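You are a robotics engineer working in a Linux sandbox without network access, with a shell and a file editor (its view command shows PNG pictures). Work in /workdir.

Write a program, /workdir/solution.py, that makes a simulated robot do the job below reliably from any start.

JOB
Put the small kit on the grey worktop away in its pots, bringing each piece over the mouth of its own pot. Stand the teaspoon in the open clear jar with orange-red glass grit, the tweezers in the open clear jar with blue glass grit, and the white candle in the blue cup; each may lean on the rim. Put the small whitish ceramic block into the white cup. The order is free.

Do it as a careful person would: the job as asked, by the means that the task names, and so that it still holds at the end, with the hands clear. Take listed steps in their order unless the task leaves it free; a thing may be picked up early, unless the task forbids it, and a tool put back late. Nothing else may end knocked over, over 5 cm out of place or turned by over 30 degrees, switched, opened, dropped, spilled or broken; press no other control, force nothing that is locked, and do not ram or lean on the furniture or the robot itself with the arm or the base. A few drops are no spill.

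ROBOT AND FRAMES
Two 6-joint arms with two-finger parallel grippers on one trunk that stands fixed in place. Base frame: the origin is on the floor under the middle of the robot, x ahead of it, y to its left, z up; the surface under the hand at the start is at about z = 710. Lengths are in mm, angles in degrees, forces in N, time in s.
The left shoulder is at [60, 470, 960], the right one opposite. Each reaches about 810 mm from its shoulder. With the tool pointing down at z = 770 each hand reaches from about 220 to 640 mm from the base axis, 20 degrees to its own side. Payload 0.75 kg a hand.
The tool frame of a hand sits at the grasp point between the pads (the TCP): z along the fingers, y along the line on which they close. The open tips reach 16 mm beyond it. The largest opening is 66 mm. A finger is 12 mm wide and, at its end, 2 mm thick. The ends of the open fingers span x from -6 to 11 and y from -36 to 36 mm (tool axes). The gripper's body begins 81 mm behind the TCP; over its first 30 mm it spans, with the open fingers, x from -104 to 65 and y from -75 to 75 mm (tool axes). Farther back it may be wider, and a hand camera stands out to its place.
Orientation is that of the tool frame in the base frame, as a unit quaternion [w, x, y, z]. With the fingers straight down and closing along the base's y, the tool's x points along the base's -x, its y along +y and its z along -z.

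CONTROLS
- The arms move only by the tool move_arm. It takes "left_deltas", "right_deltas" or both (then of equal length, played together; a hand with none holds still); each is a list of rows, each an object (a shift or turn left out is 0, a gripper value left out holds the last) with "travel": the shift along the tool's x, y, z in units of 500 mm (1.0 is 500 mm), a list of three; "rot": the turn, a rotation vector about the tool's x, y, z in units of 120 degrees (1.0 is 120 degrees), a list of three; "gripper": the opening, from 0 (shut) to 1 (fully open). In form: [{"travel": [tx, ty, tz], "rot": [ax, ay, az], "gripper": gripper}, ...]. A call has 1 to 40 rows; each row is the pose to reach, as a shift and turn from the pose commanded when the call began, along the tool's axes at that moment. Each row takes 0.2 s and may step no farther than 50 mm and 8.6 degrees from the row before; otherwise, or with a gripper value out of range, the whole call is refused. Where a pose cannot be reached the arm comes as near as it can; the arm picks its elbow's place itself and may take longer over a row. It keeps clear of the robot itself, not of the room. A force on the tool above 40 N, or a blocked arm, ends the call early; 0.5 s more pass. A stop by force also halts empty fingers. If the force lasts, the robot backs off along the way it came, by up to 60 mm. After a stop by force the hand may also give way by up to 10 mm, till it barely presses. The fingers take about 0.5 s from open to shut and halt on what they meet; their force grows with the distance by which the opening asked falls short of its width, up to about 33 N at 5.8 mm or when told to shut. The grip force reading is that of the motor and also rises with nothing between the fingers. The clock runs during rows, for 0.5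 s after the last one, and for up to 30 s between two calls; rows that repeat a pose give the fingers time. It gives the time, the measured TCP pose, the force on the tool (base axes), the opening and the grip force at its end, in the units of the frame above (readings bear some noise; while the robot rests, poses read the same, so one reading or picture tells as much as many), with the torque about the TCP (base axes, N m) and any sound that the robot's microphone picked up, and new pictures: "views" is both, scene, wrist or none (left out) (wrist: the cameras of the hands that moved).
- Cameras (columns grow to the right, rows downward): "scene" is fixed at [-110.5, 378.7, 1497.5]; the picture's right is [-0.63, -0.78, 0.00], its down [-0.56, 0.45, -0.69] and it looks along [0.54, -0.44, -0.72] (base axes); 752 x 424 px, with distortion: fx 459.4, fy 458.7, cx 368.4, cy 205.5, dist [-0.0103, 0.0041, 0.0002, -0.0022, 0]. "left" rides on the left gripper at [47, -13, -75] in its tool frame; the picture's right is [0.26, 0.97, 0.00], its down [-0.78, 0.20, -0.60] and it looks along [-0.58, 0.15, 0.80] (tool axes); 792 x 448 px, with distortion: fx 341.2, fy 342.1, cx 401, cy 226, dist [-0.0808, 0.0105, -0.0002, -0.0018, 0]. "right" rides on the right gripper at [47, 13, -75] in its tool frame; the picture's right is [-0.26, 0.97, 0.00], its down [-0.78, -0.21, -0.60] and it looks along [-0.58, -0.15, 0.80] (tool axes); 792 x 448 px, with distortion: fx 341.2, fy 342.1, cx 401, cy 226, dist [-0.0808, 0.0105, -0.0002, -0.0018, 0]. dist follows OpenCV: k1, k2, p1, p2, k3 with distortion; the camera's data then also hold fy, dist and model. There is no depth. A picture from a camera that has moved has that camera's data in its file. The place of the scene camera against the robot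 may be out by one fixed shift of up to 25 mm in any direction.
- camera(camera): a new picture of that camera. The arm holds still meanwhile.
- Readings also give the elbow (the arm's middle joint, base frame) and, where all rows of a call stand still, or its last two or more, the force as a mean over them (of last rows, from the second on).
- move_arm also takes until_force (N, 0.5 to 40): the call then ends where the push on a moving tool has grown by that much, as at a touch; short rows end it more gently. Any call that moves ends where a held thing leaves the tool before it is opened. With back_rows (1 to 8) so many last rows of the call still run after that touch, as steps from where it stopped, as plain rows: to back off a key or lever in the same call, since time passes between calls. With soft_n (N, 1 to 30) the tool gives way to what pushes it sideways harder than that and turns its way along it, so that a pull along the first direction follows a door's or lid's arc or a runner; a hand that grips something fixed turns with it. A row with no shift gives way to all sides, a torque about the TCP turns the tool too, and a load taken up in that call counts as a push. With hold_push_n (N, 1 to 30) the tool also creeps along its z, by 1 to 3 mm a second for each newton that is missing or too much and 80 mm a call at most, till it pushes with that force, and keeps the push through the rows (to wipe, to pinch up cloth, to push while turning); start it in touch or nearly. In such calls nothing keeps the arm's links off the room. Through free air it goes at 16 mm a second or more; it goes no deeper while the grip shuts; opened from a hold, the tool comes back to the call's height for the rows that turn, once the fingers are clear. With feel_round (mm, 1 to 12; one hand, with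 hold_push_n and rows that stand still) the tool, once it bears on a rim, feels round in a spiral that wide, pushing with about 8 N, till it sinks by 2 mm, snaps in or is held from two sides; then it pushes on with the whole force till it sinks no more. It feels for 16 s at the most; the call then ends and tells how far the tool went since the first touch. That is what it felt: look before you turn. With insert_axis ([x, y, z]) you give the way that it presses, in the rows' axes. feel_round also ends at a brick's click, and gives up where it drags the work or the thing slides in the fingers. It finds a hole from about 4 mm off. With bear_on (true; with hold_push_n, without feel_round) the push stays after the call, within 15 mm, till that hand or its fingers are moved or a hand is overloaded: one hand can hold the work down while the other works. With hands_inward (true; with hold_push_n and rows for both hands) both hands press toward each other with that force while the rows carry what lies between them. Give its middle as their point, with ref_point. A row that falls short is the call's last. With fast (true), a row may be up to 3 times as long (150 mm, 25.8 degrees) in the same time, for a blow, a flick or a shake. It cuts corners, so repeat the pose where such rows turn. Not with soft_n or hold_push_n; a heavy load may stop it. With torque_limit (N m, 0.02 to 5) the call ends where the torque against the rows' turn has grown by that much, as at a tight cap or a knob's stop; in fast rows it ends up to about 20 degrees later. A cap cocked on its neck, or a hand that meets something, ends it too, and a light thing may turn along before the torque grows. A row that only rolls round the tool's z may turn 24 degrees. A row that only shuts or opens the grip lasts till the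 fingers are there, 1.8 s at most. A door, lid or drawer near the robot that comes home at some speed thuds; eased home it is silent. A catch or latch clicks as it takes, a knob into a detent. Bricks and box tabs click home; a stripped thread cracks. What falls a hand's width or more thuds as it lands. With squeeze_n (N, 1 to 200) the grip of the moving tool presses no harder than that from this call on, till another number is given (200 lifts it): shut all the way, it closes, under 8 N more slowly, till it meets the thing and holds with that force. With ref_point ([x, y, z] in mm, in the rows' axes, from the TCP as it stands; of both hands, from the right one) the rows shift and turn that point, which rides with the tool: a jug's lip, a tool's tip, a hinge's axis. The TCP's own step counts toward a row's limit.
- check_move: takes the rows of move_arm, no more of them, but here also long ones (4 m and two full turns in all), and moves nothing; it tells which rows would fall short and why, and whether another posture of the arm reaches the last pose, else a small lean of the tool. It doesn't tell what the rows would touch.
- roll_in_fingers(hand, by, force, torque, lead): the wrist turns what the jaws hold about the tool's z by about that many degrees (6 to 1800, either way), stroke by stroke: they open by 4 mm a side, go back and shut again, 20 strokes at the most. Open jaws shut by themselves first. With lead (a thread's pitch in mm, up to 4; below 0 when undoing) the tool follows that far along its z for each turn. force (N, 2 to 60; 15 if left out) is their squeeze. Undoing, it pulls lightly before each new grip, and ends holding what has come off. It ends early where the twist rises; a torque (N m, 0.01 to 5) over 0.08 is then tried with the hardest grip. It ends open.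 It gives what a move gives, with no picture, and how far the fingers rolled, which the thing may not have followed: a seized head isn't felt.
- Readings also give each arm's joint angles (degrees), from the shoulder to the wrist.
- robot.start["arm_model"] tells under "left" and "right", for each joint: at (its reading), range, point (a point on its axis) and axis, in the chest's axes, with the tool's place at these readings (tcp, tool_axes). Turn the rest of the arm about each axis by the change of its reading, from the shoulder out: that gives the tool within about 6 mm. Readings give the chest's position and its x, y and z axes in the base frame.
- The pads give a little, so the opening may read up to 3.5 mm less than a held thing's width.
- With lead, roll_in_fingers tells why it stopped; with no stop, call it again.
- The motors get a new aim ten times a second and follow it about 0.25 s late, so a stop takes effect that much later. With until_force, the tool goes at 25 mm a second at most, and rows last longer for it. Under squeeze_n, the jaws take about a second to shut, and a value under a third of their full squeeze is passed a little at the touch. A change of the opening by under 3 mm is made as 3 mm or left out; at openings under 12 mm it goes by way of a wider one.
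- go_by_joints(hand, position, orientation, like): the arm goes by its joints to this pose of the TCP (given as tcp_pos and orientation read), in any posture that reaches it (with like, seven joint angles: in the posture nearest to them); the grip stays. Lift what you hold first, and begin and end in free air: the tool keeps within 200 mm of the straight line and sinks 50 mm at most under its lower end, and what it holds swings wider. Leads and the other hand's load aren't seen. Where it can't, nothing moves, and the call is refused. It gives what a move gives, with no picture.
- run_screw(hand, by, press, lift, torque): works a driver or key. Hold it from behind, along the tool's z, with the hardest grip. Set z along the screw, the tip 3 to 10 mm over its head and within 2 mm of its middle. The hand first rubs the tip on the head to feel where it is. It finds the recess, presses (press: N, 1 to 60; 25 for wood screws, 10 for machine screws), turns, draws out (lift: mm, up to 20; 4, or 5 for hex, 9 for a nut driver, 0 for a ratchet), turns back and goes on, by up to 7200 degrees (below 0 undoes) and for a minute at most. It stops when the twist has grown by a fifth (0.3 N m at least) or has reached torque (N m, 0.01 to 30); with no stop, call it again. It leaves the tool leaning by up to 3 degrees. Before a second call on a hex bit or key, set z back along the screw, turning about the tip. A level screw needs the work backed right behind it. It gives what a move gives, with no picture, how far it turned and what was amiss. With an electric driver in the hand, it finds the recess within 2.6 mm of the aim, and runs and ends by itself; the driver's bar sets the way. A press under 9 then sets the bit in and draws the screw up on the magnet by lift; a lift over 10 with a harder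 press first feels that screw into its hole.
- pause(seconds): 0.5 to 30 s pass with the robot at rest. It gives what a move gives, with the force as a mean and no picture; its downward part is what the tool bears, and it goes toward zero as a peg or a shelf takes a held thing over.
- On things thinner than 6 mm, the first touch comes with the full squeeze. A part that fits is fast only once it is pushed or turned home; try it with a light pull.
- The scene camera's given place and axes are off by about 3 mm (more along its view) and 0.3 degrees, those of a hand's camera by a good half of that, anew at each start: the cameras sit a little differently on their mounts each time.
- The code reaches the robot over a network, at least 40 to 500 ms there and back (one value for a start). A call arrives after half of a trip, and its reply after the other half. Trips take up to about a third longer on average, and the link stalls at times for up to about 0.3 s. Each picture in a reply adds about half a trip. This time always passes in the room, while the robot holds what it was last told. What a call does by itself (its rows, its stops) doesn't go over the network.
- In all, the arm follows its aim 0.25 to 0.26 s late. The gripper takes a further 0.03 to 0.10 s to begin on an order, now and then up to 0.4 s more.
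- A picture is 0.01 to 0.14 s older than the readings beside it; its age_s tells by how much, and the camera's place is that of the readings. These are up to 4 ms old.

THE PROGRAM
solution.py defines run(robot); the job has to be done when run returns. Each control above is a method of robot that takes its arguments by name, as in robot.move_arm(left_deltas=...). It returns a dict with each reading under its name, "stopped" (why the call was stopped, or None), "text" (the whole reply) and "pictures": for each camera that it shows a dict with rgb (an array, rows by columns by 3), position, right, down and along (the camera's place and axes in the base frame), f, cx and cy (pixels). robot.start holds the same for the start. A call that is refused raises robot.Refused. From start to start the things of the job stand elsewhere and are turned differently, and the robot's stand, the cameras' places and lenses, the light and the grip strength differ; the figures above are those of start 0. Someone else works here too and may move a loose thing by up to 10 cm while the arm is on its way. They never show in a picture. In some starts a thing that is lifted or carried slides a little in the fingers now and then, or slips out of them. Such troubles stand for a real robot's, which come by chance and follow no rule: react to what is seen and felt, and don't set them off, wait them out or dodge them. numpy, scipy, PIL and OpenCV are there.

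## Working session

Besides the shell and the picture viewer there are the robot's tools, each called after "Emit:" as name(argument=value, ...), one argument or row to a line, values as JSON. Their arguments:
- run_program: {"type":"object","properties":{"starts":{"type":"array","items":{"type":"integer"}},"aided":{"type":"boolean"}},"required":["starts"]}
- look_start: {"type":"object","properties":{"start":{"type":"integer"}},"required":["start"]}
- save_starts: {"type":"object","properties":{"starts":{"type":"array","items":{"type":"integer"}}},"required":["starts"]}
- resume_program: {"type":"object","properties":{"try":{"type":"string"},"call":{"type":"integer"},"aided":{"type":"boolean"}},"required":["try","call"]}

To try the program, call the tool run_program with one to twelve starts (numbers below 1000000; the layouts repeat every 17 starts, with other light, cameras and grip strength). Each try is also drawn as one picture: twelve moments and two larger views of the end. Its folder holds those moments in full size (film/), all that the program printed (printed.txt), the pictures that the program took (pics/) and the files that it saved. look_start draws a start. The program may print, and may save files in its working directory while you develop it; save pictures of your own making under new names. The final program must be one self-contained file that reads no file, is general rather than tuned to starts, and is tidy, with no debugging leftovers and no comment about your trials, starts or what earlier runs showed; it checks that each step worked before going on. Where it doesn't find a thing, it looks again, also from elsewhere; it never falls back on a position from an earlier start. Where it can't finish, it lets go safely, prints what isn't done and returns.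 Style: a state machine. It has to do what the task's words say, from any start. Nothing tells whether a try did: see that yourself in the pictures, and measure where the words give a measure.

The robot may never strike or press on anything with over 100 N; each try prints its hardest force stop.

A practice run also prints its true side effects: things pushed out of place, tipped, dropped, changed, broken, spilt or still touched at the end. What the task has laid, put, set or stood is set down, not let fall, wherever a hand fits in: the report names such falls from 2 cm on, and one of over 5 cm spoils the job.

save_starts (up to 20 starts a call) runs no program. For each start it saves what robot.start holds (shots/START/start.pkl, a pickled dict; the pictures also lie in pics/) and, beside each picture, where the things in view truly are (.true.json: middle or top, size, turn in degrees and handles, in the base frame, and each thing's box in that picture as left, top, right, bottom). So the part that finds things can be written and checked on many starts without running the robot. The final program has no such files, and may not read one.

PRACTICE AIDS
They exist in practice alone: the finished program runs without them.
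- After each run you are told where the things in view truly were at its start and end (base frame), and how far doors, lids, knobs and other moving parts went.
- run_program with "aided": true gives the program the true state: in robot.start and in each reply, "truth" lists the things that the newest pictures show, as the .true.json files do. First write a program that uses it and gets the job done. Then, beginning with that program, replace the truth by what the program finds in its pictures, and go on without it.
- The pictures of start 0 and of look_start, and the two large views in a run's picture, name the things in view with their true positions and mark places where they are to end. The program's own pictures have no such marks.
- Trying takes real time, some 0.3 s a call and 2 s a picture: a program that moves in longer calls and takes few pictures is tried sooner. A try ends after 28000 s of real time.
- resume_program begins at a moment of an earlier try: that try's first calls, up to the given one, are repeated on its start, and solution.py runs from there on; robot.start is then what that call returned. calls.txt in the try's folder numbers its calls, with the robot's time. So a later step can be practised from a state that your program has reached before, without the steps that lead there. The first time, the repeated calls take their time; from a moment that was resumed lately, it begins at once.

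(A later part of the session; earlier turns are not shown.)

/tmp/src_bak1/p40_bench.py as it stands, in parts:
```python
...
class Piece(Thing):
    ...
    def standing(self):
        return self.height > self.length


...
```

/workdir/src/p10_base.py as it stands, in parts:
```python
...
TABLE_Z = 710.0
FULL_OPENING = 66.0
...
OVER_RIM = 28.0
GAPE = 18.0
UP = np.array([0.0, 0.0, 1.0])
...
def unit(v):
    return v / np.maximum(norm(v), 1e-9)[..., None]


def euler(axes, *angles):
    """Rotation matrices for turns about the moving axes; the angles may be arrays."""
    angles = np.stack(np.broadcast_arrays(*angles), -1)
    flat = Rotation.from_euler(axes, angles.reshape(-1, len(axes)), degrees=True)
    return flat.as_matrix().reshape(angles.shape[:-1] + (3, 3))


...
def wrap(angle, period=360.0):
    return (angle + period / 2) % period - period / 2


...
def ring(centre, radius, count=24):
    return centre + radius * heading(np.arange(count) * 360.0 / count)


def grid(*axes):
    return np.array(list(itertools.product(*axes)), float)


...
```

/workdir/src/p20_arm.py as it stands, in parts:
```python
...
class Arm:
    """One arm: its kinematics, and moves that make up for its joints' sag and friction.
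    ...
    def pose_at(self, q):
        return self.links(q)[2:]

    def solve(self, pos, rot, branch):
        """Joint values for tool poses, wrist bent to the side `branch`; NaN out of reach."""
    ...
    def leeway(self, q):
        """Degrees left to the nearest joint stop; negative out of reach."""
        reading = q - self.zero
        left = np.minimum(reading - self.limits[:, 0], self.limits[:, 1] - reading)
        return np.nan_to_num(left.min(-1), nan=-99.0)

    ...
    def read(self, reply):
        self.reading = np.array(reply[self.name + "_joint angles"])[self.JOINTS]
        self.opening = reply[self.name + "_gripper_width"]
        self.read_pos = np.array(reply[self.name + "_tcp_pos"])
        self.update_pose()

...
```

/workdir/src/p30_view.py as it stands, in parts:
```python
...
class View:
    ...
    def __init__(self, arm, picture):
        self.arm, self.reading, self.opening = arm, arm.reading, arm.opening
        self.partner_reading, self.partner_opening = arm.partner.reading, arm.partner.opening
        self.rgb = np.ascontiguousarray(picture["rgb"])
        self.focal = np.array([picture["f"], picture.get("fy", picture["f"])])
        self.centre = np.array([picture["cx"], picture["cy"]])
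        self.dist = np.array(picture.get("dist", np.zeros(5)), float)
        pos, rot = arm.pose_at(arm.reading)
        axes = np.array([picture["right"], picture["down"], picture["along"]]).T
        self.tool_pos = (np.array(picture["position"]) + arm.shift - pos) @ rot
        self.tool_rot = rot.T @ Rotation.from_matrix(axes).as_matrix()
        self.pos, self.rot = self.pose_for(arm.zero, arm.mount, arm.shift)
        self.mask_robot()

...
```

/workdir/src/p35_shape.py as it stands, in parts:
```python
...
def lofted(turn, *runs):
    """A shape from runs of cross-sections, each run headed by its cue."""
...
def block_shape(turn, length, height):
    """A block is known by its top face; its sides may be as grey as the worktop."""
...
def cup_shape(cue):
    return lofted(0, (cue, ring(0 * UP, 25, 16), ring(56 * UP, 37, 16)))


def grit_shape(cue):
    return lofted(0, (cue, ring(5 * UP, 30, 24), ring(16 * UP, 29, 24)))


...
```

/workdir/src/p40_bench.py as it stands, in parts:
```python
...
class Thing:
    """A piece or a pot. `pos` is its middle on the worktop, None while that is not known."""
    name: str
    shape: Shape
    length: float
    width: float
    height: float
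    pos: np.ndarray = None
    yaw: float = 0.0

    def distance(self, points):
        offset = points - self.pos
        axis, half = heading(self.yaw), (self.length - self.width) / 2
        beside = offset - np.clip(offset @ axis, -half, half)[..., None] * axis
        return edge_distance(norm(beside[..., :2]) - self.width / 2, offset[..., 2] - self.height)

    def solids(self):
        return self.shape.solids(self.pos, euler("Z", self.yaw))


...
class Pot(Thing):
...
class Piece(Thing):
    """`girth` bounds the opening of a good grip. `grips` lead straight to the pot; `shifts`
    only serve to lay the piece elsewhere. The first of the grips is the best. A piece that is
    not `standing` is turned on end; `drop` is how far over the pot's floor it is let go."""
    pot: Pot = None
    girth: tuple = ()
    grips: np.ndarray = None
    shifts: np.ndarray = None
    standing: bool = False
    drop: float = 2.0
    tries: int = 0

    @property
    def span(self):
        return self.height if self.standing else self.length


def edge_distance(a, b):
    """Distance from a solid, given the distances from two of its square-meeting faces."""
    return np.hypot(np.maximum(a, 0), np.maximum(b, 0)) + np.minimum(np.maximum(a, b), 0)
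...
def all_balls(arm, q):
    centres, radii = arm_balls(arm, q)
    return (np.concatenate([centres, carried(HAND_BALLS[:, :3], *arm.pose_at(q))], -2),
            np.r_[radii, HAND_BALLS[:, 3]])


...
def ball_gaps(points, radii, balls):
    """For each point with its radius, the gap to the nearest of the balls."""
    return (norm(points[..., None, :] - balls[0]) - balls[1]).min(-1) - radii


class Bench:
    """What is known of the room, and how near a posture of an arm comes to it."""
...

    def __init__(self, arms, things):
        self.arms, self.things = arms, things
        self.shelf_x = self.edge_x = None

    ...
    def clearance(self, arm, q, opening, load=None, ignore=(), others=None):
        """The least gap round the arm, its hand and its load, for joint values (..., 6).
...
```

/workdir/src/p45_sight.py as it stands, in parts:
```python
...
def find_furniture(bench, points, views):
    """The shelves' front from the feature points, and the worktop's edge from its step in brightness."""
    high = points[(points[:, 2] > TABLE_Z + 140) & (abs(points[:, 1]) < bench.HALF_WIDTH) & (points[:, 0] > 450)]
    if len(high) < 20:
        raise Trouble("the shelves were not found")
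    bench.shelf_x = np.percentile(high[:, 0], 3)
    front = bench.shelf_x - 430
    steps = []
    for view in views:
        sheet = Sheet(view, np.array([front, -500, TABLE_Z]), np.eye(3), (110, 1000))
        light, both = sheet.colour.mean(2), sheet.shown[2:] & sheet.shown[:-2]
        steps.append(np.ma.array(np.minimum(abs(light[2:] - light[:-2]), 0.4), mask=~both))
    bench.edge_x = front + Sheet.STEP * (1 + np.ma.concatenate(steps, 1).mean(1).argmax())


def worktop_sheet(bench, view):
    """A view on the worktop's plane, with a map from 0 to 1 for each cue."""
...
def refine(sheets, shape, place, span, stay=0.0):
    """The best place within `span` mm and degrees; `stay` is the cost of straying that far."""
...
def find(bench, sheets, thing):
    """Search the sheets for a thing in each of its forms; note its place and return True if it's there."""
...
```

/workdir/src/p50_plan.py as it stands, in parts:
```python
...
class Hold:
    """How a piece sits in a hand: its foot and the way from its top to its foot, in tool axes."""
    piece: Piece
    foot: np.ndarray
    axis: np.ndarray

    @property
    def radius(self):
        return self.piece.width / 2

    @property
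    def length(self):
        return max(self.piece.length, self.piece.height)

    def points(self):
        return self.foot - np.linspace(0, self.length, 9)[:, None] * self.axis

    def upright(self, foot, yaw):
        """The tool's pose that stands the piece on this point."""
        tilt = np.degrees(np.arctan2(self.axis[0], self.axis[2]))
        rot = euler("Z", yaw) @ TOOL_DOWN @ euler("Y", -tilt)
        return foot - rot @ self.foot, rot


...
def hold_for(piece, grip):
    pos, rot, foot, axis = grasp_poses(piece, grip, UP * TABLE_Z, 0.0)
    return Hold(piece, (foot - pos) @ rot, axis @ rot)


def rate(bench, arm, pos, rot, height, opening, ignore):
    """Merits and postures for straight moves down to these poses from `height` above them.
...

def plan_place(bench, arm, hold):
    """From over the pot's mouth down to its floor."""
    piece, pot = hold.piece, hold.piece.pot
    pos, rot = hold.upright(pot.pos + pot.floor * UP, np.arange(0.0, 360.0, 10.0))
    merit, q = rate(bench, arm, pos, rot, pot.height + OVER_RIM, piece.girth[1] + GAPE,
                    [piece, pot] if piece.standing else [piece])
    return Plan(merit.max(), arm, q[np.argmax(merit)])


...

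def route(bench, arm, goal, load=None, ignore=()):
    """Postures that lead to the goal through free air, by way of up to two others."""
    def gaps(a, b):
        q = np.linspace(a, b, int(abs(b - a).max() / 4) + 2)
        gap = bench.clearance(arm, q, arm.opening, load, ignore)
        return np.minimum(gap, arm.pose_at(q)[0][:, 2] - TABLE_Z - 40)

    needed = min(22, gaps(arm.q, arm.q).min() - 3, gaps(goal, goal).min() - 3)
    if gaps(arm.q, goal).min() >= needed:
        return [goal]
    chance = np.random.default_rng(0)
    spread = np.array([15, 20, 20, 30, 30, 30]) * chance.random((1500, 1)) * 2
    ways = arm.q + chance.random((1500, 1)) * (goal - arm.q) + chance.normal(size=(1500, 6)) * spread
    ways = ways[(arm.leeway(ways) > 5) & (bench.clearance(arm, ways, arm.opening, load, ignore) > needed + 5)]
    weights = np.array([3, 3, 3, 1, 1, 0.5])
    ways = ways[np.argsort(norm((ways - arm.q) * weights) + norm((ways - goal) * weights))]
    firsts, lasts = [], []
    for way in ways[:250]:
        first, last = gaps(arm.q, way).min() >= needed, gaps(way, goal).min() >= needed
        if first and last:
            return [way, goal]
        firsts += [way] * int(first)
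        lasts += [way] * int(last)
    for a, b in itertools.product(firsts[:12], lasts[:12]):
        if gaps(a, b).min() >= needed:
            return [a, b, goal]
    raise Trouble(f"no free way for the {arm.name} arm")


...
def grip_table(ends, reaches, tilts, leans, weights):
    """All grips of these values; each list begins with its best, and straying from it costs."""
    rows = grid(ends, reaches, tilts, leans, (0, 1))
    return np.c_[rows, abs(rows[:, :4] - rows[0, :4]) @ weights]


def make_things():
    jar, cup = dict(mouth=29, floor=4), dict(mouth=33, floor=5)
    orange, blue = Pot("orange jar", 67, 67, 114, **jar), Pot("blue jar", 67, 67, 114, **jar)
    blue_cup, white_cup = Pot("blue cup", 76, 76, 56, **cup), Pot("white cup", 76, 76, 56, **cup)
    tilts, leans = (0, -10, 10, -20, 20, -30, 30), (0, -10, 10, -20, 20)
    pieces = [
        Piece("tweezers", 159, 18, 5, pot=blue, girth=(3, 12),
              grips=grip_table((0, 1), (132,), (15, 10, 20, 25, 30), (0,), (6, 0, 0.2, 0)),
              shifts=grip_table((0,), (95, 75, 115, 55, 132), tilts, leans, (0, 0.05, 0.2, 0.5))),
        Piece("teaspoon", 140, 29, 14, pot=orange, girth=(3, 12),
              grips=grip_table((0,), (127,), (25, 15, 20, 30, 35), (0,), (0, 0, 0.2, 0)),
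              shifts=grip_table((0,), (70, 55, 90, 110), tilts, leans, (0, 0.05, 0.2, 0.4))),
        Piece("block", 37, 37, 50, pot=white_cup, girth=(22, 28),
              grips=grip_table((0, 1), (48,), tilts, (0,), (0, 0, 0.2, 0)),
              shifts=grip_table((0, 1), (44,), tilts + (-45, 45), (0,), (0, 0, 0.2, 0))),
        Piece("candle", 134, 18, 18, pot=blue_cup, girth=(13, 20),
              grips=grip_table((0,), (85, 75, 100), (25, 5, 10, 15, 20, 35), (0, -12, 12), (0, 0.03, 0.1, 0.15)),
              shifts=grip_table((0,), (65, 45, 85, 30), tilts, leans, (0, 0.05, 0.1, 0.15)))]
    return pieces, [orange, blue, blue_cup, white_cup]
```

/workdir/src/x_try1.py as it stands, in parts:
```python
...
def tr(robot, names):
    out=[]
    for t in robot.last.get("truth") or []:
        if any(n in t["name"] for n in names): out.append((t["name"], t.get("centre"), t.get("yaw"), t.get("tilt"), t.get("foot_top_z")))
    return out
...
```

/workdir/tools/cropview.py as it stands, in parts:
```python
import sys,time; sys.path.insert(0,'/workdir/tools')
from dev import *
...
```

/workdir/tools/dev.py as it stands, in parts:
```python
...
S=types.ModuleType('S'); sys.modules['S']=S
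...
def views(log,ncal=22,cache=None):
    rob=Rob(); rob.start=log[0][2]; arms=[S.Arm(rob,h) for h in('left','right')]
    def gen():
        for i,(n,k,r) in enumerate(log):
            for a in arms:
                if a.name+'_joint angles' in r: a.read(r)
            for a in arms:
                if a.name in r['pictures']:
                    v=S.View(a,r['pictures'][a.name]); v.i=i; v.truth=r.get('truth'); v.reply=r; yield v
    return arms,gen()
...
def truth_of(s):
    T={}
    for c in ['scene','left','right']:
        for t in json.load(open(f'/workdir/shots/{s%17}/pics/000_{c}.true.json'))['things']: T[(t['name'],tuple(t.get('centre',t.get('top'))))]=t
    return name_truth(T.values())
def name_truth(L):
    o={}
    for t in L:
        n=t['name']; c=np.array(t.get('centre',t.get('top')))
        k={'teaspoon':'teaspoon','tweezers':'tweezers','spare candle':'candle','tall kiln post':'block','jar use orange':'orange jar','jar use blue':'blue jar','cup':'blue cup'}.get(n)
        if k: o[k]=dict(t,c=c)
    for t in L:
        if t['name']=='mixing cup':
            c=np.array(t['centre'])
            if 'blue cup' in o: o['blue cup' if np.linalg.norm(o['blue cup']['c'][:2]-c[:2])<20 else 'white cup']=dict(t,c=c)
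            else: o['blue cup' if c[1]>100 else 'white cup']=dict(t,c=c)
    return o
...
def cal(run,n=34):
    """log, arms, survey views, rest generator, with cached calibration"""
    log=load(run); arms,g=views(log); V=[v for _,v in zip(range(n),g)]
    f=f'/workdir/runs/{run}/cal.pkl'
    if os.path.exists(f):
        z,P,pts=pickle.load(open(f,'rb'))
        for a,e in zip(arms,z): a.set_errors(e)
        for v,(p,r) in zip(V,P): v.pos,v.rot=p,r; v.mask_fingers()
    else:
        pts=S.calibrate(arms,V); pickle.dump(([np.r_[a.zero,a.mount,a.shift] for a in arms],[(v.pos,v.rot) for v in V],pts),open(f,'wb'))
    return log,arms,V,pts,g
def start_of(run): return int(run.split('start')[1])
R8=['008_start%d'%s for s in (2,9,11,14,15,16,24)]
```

```bash
cd /workdir && python3 - <<'E'
def sub(p,a,b):
    s=open(p).read(); assert a in s,(p,a); open(p,'w').write(s.replace(a,b))
sub('src/p40_bench.py','''    """A piece or a pot. `pos` is its middle on the worktop, None while that is not known."""
''','''    """A piece or a pot. `pos` is its middle on the worktop, None while that is not known.

    `forms` hold the attributes for each way in which it may be found lying or standing.
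    """
''')
sub('src/p40_bench.py','''    yaw: float = 0.0

    def distance''','''    yaw: float = 0.0

    def __post_init__(self):
        self.forms = [{"shape": self.shape}]

    def put(self, place):
        self.pos, self.yaw = np.r_[place[:2], TABLE_Z], place[2]

    def distance''')
sub('src/p40_bench.py','''    def __init__(self, arms, things):
        self.arms, self.things = arms, things
''','''    def __init__(self, arms, things):
        self.arms, self.things = arms, things
''')
s=open('src/p50_plan.py').read()
s=s.replace('''    """How a piece sits in a hand: its foot and the way from its top to its foot, in tool axes."""
    piece: Piece
    foot: np.ndarray''','''    """How a piece sits in a hand, in tool axes: its frame, its foot and the way from top to foot."""
    piece: Piece
    pos: np.ndarray
    rot: np.ndarray
    foot: np.ndarray''')
s=s.replace('''    @property
    def length(self):
        return max(self.piece.length, self.piece.height)

    def points(self):
        return self.foot - np.linspace(0, self.length, 9)[:, None] * self.axis
''','''    def points(self):
        return self.foot - np.linspace(0, self.piece.span, 9)[:, None] * self.axis

    def moved(self, turn, shift):
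        return Hold(self.piece, turn @ self.pos + shift, turn @ self.rot, turn @ self.foot + shift, turn @ self.axis)
''')
s=s.replace("return Hold(piece, (foot - pos) @ rot, axis @ rot)","return Hold(piece, (UP * TABLE_Z - pos) @ rot, rot.T, (foot - pos) @ rot, axis @ rot)")
s=s.replace('''def plan_place(bench, arm, hold):
    """From over the pot's mouth down to its floor."""
    piece, pot = hold.piece, hold.piece.pot
    pos, rot = hold.upright(pot.pos + pot.floor * UP, np.arange(0.0, 360.0, 10.0))
    merit, q = rate(bench, arm, pos, rot, pot.height + OVER_RIM, piece.girth[1] + GAPE,
                    [piece, pot] if piece.standing else [piece])
''','''def plan_place(bench, arm, hold, yaws=np.arange(0.0, 360.0, 10.0)):
    """From over the pot's mouth down to its floor."""
    piece, pot = hold.piece, hold.piece.pot
    depth = pot.floor + piece.drop
    pos, rot = hold.upright(pot.pos + depth * UP, yaws)
    merit, q = rate(bench, arm, pos, rot, pot.height + OVER_RIM - depth, piece.girth[1] + GAPE,
                    [piece, pot] if piece.standing else [piece])
''')
s=s.replace('''def route(bench''','''def plan_watch(bench, placing, piece):
    """Postures, best first, from which the other hand sees the pot and the piece over it from the side."""
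    holder, arm, pot = placing.arm, placing.arm.partner, piece.pot
    heights = np.linspace(0, pot.height + OVER_RIM + piece.span, 6)
    sights = np.r_[pot.pos + heights[:, None] * UP, ring(pot.pos, pot.width / 2, 4)]
    turn, distance, slope, spin, nod = grid(np.arange(0, 360, 15), (250, 310, 380), (24, 38),
                                            np.arange(0, 360, 45), (8, 22)).T
    gaze = euler("ZYZX", turn, 90 + slope, spin, -nod)
    eye = pot.pos + heights[-1] / 2 * UP - distance[:, None] * euler("ZY", turn, 90 + slope)[..., 2]
    rot = gaze @ arm.camera.tool_rot.T
    pos = eye - rot @ arm.camera.tool_pos
    pixels = arm.camera.pixels((sights - eye[:, None]) @ gaze).astype(np.float32)
    shown = cv2.remap(arm.camera.free, pixels, None, cv2.INTER_NEAREST).mean(1)
    aside = abs(unit(pot.pos + heights[-1] / 2 * UP - eye) @ holder.pose_at(placing.postures[0])[1][:, 1])
    ranked = []
    for branch in (1, -1):
        q = arm.solve(pos, rot, branch)
        good = np.flatnonzero((arm.leeway(q) > 4) & (shown > 0.65) & (aside > 0.45))
        if not len(good):
            continue
        q = q[good]
        gap = bench.clearance(arm, q, FULL_OPENING, others=[holder.q, *placing.postures])
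        rays = sights + np.linspace(0.05, 0.8, 8)[:, None, None, None] * (eye[good, None] - sights)
        room = np.min([bench.distance(rays, [pot]), ball_gaps(rays, 0, all_balls(holder, holder.q))], 0)
        merit = (np.minimum(gap, 50) + np.minimum(arm.leeway(q), 15) + 100 * shown[good] * (room.min(0) > 5).mean(1)
                 + 60 * np.minimum(aside[good], 0.75) - abs(q[:, 3]) / 10 - distance[good] / 20)
        ranked += [(-merit[k], len(ranked) + k, q[k]) for k in range(len(q)) if gap[k] > 20]
    return [q for _, _, q in sorted(ranked, key=lambda entry: entry[0])]


def route(bench''')
s=s.replace("ranked += [(-merit[k], len(ranked) + k, q[k]) for k in range(len(q)) if gap[k] > 20]\n    return [q for _, _, q in sorted(ranked, key=lambda entry: entry[0])]",
 "ranked += zip(merit[gap > 20], q[gap > 20])\n    return [q for _, q in sorted(ranked, key=lambda entry: -entry[0])]")
i=s.index('def make_things')
s=s[:i]+'''def make_things():
    """The pieces, in the order in which they are put away, and the pots."""
    orange = Pot("jar with orange-red grit", grit_shape("orange"), 67, 67, 114, mouth=29, floor=9)
    blue = Pot("jar with blue grit", grit_shape("blue"), 67, 67, 114, mouth=29, floor=9)
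    blue_cup = Pot("blue cup", cup_shape("teal"), 76, 76, 56, mouth=33, floor=4)
    white_cup = Pot("white cup", cup_shape("pale"), 76, 76, 56, mouth=33, floor=4)
    tilts, leans = (0, -10, 10, -20, 20, -30, 30), (0, -10, 10, -20, 20)
    tweezers = Piece(
        "tweezers", TWEEZERS, 159, 18, 5, pot=blue, girth=(2.5, 12),
        grips=grip_table((0, 1), (132,), (15, 10, 20, 25, 30), (0,), (6, 0, 0.2, 0)),
        shifts=grip_table((0,), (95, 75, 115, 55, 132), tilts, leans, (0, 0.05, 0.2, 0.5)))
    teaspoon = Piece(
        "teaspoon", SPOON, 140, 29, 14, pot=orange, girth=(2.5, 12),
        grips=grip_table((0,), (127,), (25, 15, 20, 30, 35), (0,), (0, 0, 0.2, 0)),
        shifts=grip_table((0,), (70, 55, 90, 110), tilts, leans, (0, 0.05, 0.2, 0.4)))
    candle = Piece(
        "candle", CANDLE, 134, 18, 18, pot=blue_cup, girth=(13, 20),
        grips=grip_table((0,), (85, 75, 100), (25, 5, 10, 15, 20, 35), (0, -12, 12), (0, 0.03, 0.1, 0.15)),
        shifts=grip_table((0,), (65, 45, 85, 30), tilts, leans, (0, 0.05, 0.1, 0.15)))
    on_end = dict(shape=block_shape(90, 26, 50), length=37, width=37, height=50, drop=2,
                  grips=grip_table((0, 1), (48,), tilts, (0,), (0, 0, 0.2, 0)),
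                  shifts=grip_table((0, 1), (44,), tilts + (-45, 45), (0,), (0, 0, 0.2, 0)))
    on_side = dict(shape=block_shape(180, 50, 26), length=56, width=32, height=26, drop=16,
                   grips=grip_table((0,), (28,), tilts, (0,), (0, 0, 0.2, 0)),
                   shifts=grip_table((0,), (26,), tilts + (-45, 45), (0,), (0, 0, 0.2, 0)))
    block = Piece("block", pot=white_cup, girth=(21, 28), standing=True, **on_end)
    block.forms = [on_end, on_side]
    return [tweezers, teaspoon, block, candle], [orange, blue, blue_cup, white_cup]


'''
open('src/p50_plan.py','w').write(s)
p='tools/dev.py'; s=open(p).read()
s=s.replace("arms=[S.Arm(rob,h) for h in('left','right')]\n","arms=[S.Arm(rob,h) for h in('left','right')]; arms[0].partner,arms[1].partner=arms[1],arms[0]\n").replace('mask_fingers','mask_robot')
s=s.replace("'jar use orange':'orange jar','jar use blue':'blue jar'","'jar use orange':'jar with orange-red grit','jar use blue':'jar with blue grit'")
open(p,'w').write(s)
E
cat > tools/findtest.py <<'E'
import sys,time; sys.path.insert(0,'/workdir/tools')
from dev import *
for run in (sys.argv[1:] or R8):
    log,arms,V,pts,g=cal(run); T=truth_of(start_of(run)); pieces,pots=S.make_things(); things=pots+[pieces[k] for k in (3,2,0,1)]; b=S.Bench(arms,things)
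    S.find_furniture(b,pts,V[22:]); sx=T['candle']['c'][0]+297
    t0=time.time(); sh=[S.worktop_sheet(b,v) for v in V[22:]]; print(run,'shelf err %.0f edge err %.0f'%(b.shelf_x-sx,b.edge_x-sx+375))
    N=[]; S.note=lambda *a:N.append(a)
    for t in things:
        ok=S.find(b,sh,t); tr=T[t.name]; p=N[-1][3]
        ey=S.wrap(p[2]-tr['yaw']-(90 if t.name=='candle' else 0),t.shape.turn) if t.shape.turn else 0
        print(f'  {t.name[-12:]:12} {ok} form {N[-1][2]} err {p[:2]-tr["c"][:2]} {ey:5.1f}',N[-1][4])
    import copy
    for t in things[3:]:
        c=copy.copy(t); S.find(b,sh,c); print('    ghost',t.name,N[-1][3],N[-1][4])
E
export OMP_NUM_THREADS=1; (python3 tools/findtest.py 008_start9 008_start11 008_start15 > /tmp/a.txt 2>&1 & python3 tools/findtest.py 008_start2 008_start14 008_start16 008_start24 >/tmp/b.txt 2>&1; wait); cat /tmp/a.txt /tmp/b.txt
```

```text
008_start9 shelf err 16 edge err 12
  nge-red grit True form 0 err [10.4  0.6]   0.0 [4.2 6.4 7.9]
  th blue grit True form 0 err [10.8 -0.3]   0.0 [4.9 6.8 7.3]
  blue cup     True form 0 err [ 6.5 -2.5]   0.0 [5.1 9.1 7.2]
  white cup    True form 0 err [11.1 -0.5]   0.0 [4.4 7.8 7.6]
  candle       True form 0 err [ 9.7 -1. ]   0.1 [4.9 9.5 5.1]
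  block        True form 0 err [11.3  1. ]   2.1 [5.1 9.1 6.  2.6 6.4 6. ]
  tweezers     True form 0 err [ 8.9 -1. ]   0.8 [5.8 8.  6.3]
  teaspoon     True form 0 err [12.2 -1.5]   0.9 [5.2 8.6 5.7]
    ghost white cup [ 381.7 -196.1    0. ] [ 0.3 -0.   0.6]
    ghost candle [ 613.4 -328.1  450. ] [1. 0. 0.]
    ghost block [ 368.4 -332.2   15.1] [ 1.1 -0.1  0.3  1.2 -0.   1.1]
    ghost tweezers [283.  317.5  -2.3] [1.5 4.1 2. ]
    ghost teaspoon [ 616.1 -335.5  446.2] [0.4 0.  0.1]
008_start11 shelf err 8 edge err 4
  nge-red grit True form 0 err [ 2.3 -2. ]   0.0 [6.6 9.  8.2]
  th blue grit True form 0 err [ 2.3 -1.3]   0.0 [3.4 7.3 4.4]
  blue cup     True form 0 err [ 1.7 -2.6]   0.0 [4.8 8.8 6.8]
  white cup    True form 0 err [-0.4 -2.1]   0.0 [4.5 9.4 5.8]
  candle       True form 0 err [ 4.9 -1.6]   0.6 [5.1 9.4 5.5]
  block        True form 0 err [ 0.8 -1.3]   1.0 [4.8 9.3 5.2 2.4 5.8 5.6]
  tweezers     True form 0 err [ 4.6 -2. ]  -0.1 [5.1 8.9 4.9]
  teaspoon     True form 0 err [ 3.8 -0.2]   0.1 [6.5 8.2 7.4]
    ghost white cup [503.   89.5   0. ] [0.2 0.7 0.7]
    ghost candle [363.  323.8 539.7] [ 0.8 -0.   0. ]
    ghost block [355.5  73.8  82.9] [ 0.6 -0.   0.2  1.  -0.   1.4]
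    ghost tweezers [323.2 317.5 357.4] [1.5 4.1 2.3]
    ghost teaspoon [346.8 313.1 541.8] [1.6 4.3 3.4]
008_start15 shelf err 2 edge err -0
  nge-red grit True form 0 err [-0.5  3.5]   0.0 [3.  6.6 5.7]
  th blue grit True form 0 err [-2.3  3.5]   0.0 [3.6 7.2 5.2]
  blue cup     True form 0 err [-7.   4.1]   0.0 [4.9 8.8 7.7]
  white cup    True form 0 err [-3.1  4. ]   0.0 [3.7 8.8 5. ]
  candle       True form 0 err [-2.7  3.7]   0.7 [4.  9.4 4.3]
  block        True form 0 err [0.5 3.1]  -1.5 [2.8 9.2 3.  1.3 4.6 6.5]
  tweezers     True form 0 err [-2.1  3. ]   0.9 [3.9 8.  4.2]
  teaspoon     True form 0 err [-2.1  2.4]   0.4 [5.3 8.8 6. ]
    ghost white cup [ 419.6 -207.3    0. ] [ 0.4 -0.   0.4]
    ghost candle [599.6 289.8 450. ] [0.9 0.  0. ]
    ghost block [509.9 228.   28.6] [ 0.7  1.3  0.5  0.7 -0.   0.6]
    ghost tweezers [287.2 324.9  -2.4] [0.9 4.2 0.9]
    ghost teaspoon [297.3 348.5 183. ] [0.8 4.  1.7]
008_start2 shelf err -5 edge err -5
  nge-red grit True form 0 err [-4.5 -2.8]   0.0 [5.1 8.6 6.5]
  th blue grit True form 0 err [-4.7 -2. ]   0.0 [5.8 9.3 6.3]
  blue cup     True form 0 err [-7.3 -2.2]   0.0 [5.4 8.8 7.6]
  white cup    True form 0 err [-7.5 -2.1]   0.0 [5.4 8.8 8. ]
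  candle       True form 0 err [-3.3 -0.6]   0.0 [5.6 9.2 6.3]
  block        True form 0 err [-5.9  0.2]   1.6 [4.8 8.1 6.7 3.2 6.5 6.6]
  tweezers     True form 0 err [-4.5 -0.7]   0.5 [8.5 8.7 8.5]
  teaspoon     True form 0 err [-5.5 -2.8]   1.5 [6.8 7.8 7.9]
    ghost white cup [ 508.7 -287.2    0. ] [ 0.5 -0.   0.5]
    ghost candle [356.2 283.8 180. ] [ 0.9 -0.   0. ]
    ghost block [ 340.8 -282.9   61.9] [ 1.1 -0.   0.3  1.  -0.1  0.6]
    ghost tweezers [315.7 267.6  -2.7] [1.7 3.4 2.6]
    ghost teaspoon [352.3 263.9 180.3] [1.5 4.3 4. ]
008_start14 shelf err 4 edge err 5
  nge-red grit True form 0 err [7.  3.5]   0.0 [3.5 6.3 6.6]
  th blue grit True form 0 err [4.6 3.5]   0.0 [5.4 7.9 7.2]
  blue cup     True form 0 err [0.  4.1]   0.0 [4.6 8.8 6.7]
  white cup    True form 0 err [5.5 3. ]   0.0 [4.6 8.7 6.5]
  candle       True form 0 err [2.8 2.2]   0.2 [4.8 9.5 5. ]
  block        True form 0 err [6.1 3.1]   2.6 [4.1 9.3 5.  2.1 5.6 5.4]
  tweezers     True form 0 err [5.1 4.2]  -0.3 [4.4 8.4 4.4]
  teaspoon     True form 0 err [6.2 4.3]   1.4 [4.9 8.5 5.7]
    ghost white cup [ 449.1 -219.2    0. ] [ 0.3 -0.   0.4]
    ghost candle [310.7 326.7 540. ] [ 0.7 -0.   0.1]
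    ghost block [ 451.9 -263.    58.6] [ 0.7 -0.   0.3  0.6 -0.   0.3]
    ghost tweezers [275.9 320.4  -1.7] [1.4 4.4 1.9]
    ghost teaspoon [266.4 314.9 183.7] [1.1 5.5 2.1]
008_start16 shelf err 3 edge err -2
  nge-red grit True form 0 err [-3.2 -1.2]   0.0 [4.7 8.2 6.9]
  th blue grit True form 0 err [-3.6 -0.4]   0.0 [5.9 6.6 8.6]
  blue cup     True form 0 err [-6.4 -2.7]   0.0 [3.4 9.  4.9]
  white cup    True form 0 err [-6.7 -0. ]   0.0 [4.4 8.1 7.2]
  candle       True form 0 err [-2.6 -0.2]   0.0 [3.6 9.7 3.5]
  block        True form 0 err [-5.2 -0.5]   0.7 [7.3 9.1 8.7 3.6 5.2 9. ]
  tweezers     True form 0 err [-3.7 -0.6]   0.2 [5.6 8.5 5.8]
  teaspoon     True form 0 err [-2.6 -1.2]   0.8 [5.4 8.1 6.4]
    ghost white cup [463.3 355.7   0. ] [0.5 0.5 0.3]
    ghost candle [303.9 284.6 346.3] [ 0.5 -0.   0.8]
    ghost block [ 553.9 -586.8   27. ] [ 1.3  4.9  2.6  1.3 -0.1  0.5]
    ghost tweezers [295.5 368.7  -2.3] [1.3 3.9 2. ]
    ghost teaspoon [292.6 364.1 182.1] [1.5 5.1 2.6]
008_start24 shelf err -2 edge err -36
  nge-red grit True form 0 err [-0.8  2.4]   0.0 [4.  7.1 7.7]
  th blue grit True form 0 err [-1.6  3.5]   0.0 [6.  8.2 7.9]
  blue cup     True form 0 err [-7.3  1.3]   0.0 [4.9 9.  6.8]
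  white cup    True form 0 err [-3.   2.6]   0.0 [4.3 7.7 6.9]
  candle       True form 0 err [-4.1  1.5]   0.8 [4.1 9.3 4.3]
  block        True form 0 err [-1.3  2.6]   1.1 [4.6 8.6 5.2 2.  3.3 4.8]
  tweezers     True form 0 err [-4.8  1.4]   1.1 [5.7 8.7 5.9]
  teaspoon     True form 0 err [-2.3  2.6]  -0.0 [3.9 8.3 4.7]
    ghost white cup [ 242.4 -292.1    0. ] [0.2 2.4 2.5]
    ghost candle [169.8  39.  270.2] [1.7 7.3 2.4]
    ghost block [ 177.2 -581.9   92.9] [1.2 4.3 2.1 1.2 6.2 2. ]
    ghost tweezers [ 218.8 -490.7   89.5] [1.1 6.  2. ]
    ghost teaspoon [174.3  93.  270.2] [1.8 4.7 3.1]
```

```bash
cd /workdir && python3 - <<'E'
def sub(p,a,b):
    s=open(p).read(); assert a in s,(p,a); open(p,'w').write(s.replace(a,b))
sub('src/p45_sight.py',"front = bench.shelf_x - 430","front = bench.shelf_x - 402")
sub('src/p45_sight.py',"(110, 1000)","(52, 1000)")
E
cat > /tmp/cup.py <<'E'
import sys; sys.path.insert(0,'/workdir/tools')
from dev import *
R={}
for run in R8:
    log,arms,V,pts,g=cal(run); T=truth_of(start_of(run)); pieces,pots=S.make_things(); b=S.Bench(arms,pots+pieces)
    S.find_furniture(b,pts,V[22:]); sh=[S.worktop_sheet(b,v) for v in V[22:]]; print(run,b.edge_x-T['candle']['c'][0]+78)
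    off=[]
    for t in pieces:
        tr=T[t.name]; s=S.refine(sh,t.shape,np.r_[tr['c'][:2],tr['yaw']+90*(t.name=='candle')],12); off.append(s.place[:2]-tr['c'][:2])
    off=np.mean(off,0)
    for r0,r1,h in [(25,37,56),(29,37,56),(32,37,56),(29,38,54),(32,38,53),(28,38,52)]:
        for n,c in(('blue cup','teal'),('white cup','pale')):
            s=S.refine(sh,S.lofted(0,(c,S.ring(0*S.UP,r0,16),S.ring(h*S.UP,r1,16))),np.r_[T[n]['c'][:2]+off,0],8)
            R.setdefault((r0,r1,h,n),[]).append(np.r_[s.place[:2]-T[n]['c'][:2]-off,10*s.contrast])
for k,v in R.items(): print(k,np.mean(v,0),np.std(v,0))
E
python3 /tmp/cup.py
```

```text
008_start2 -3.6512637152628713
008_start9 12.998634914693525
008_start11 3.1151728177679843
008_start14 5.819113739336899
008_start15 -0.9110238449541157
008_start16 -2.8995670630417862
008_start24 -0.3836573067826521
(25, 37, 56, 'blue cup') [-3.8 -0.8  8.9] [1.3 1.3 0.1]
(25, 37, 56, 'white cup') [-1.5 -0.1  8.4] [1.7 0.9 0.5]
(29, 37, 56, 'blue cup') [-1.9  1.   9.1] [1.1 1.1 0.2]
(29, 37, 56, 'white cup') [ 0.6 -0.3  8.4] [2.  0.8 0.4]
(32, 37, 56, 'blue cup') [-0.1  1.8  8.8] [1.2 1.3 0.3]
(32, 37, 56, 'white cup') [ 1.7 -0.5  8.1] [1.6 0.9 0.4]
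(29, 38, 54, 'blue cup') [-1.5  1.   9.1] [1.1 1.  0.3]
(29, 38, 54, 'white cup') [ 1.2 -0.6  8.4] [1.8 1.2 0.5]
(32, 38, 53, 'blue cup') [0.4 1.5 8.9] [1.2 1.4 0.3]
(32, 38, 53, 'white cup') [ 2.6 -0.6  8. ] [1.8 1.7 0.5]
(28, 38, 52, 'blue cup') [-1.7  1.1  9. ] [1.1 1.2 0.2]
(28, 38, 52, 'white cup') [ 1.  -1.2  8.2] [1.7 1.8 0.5]
```

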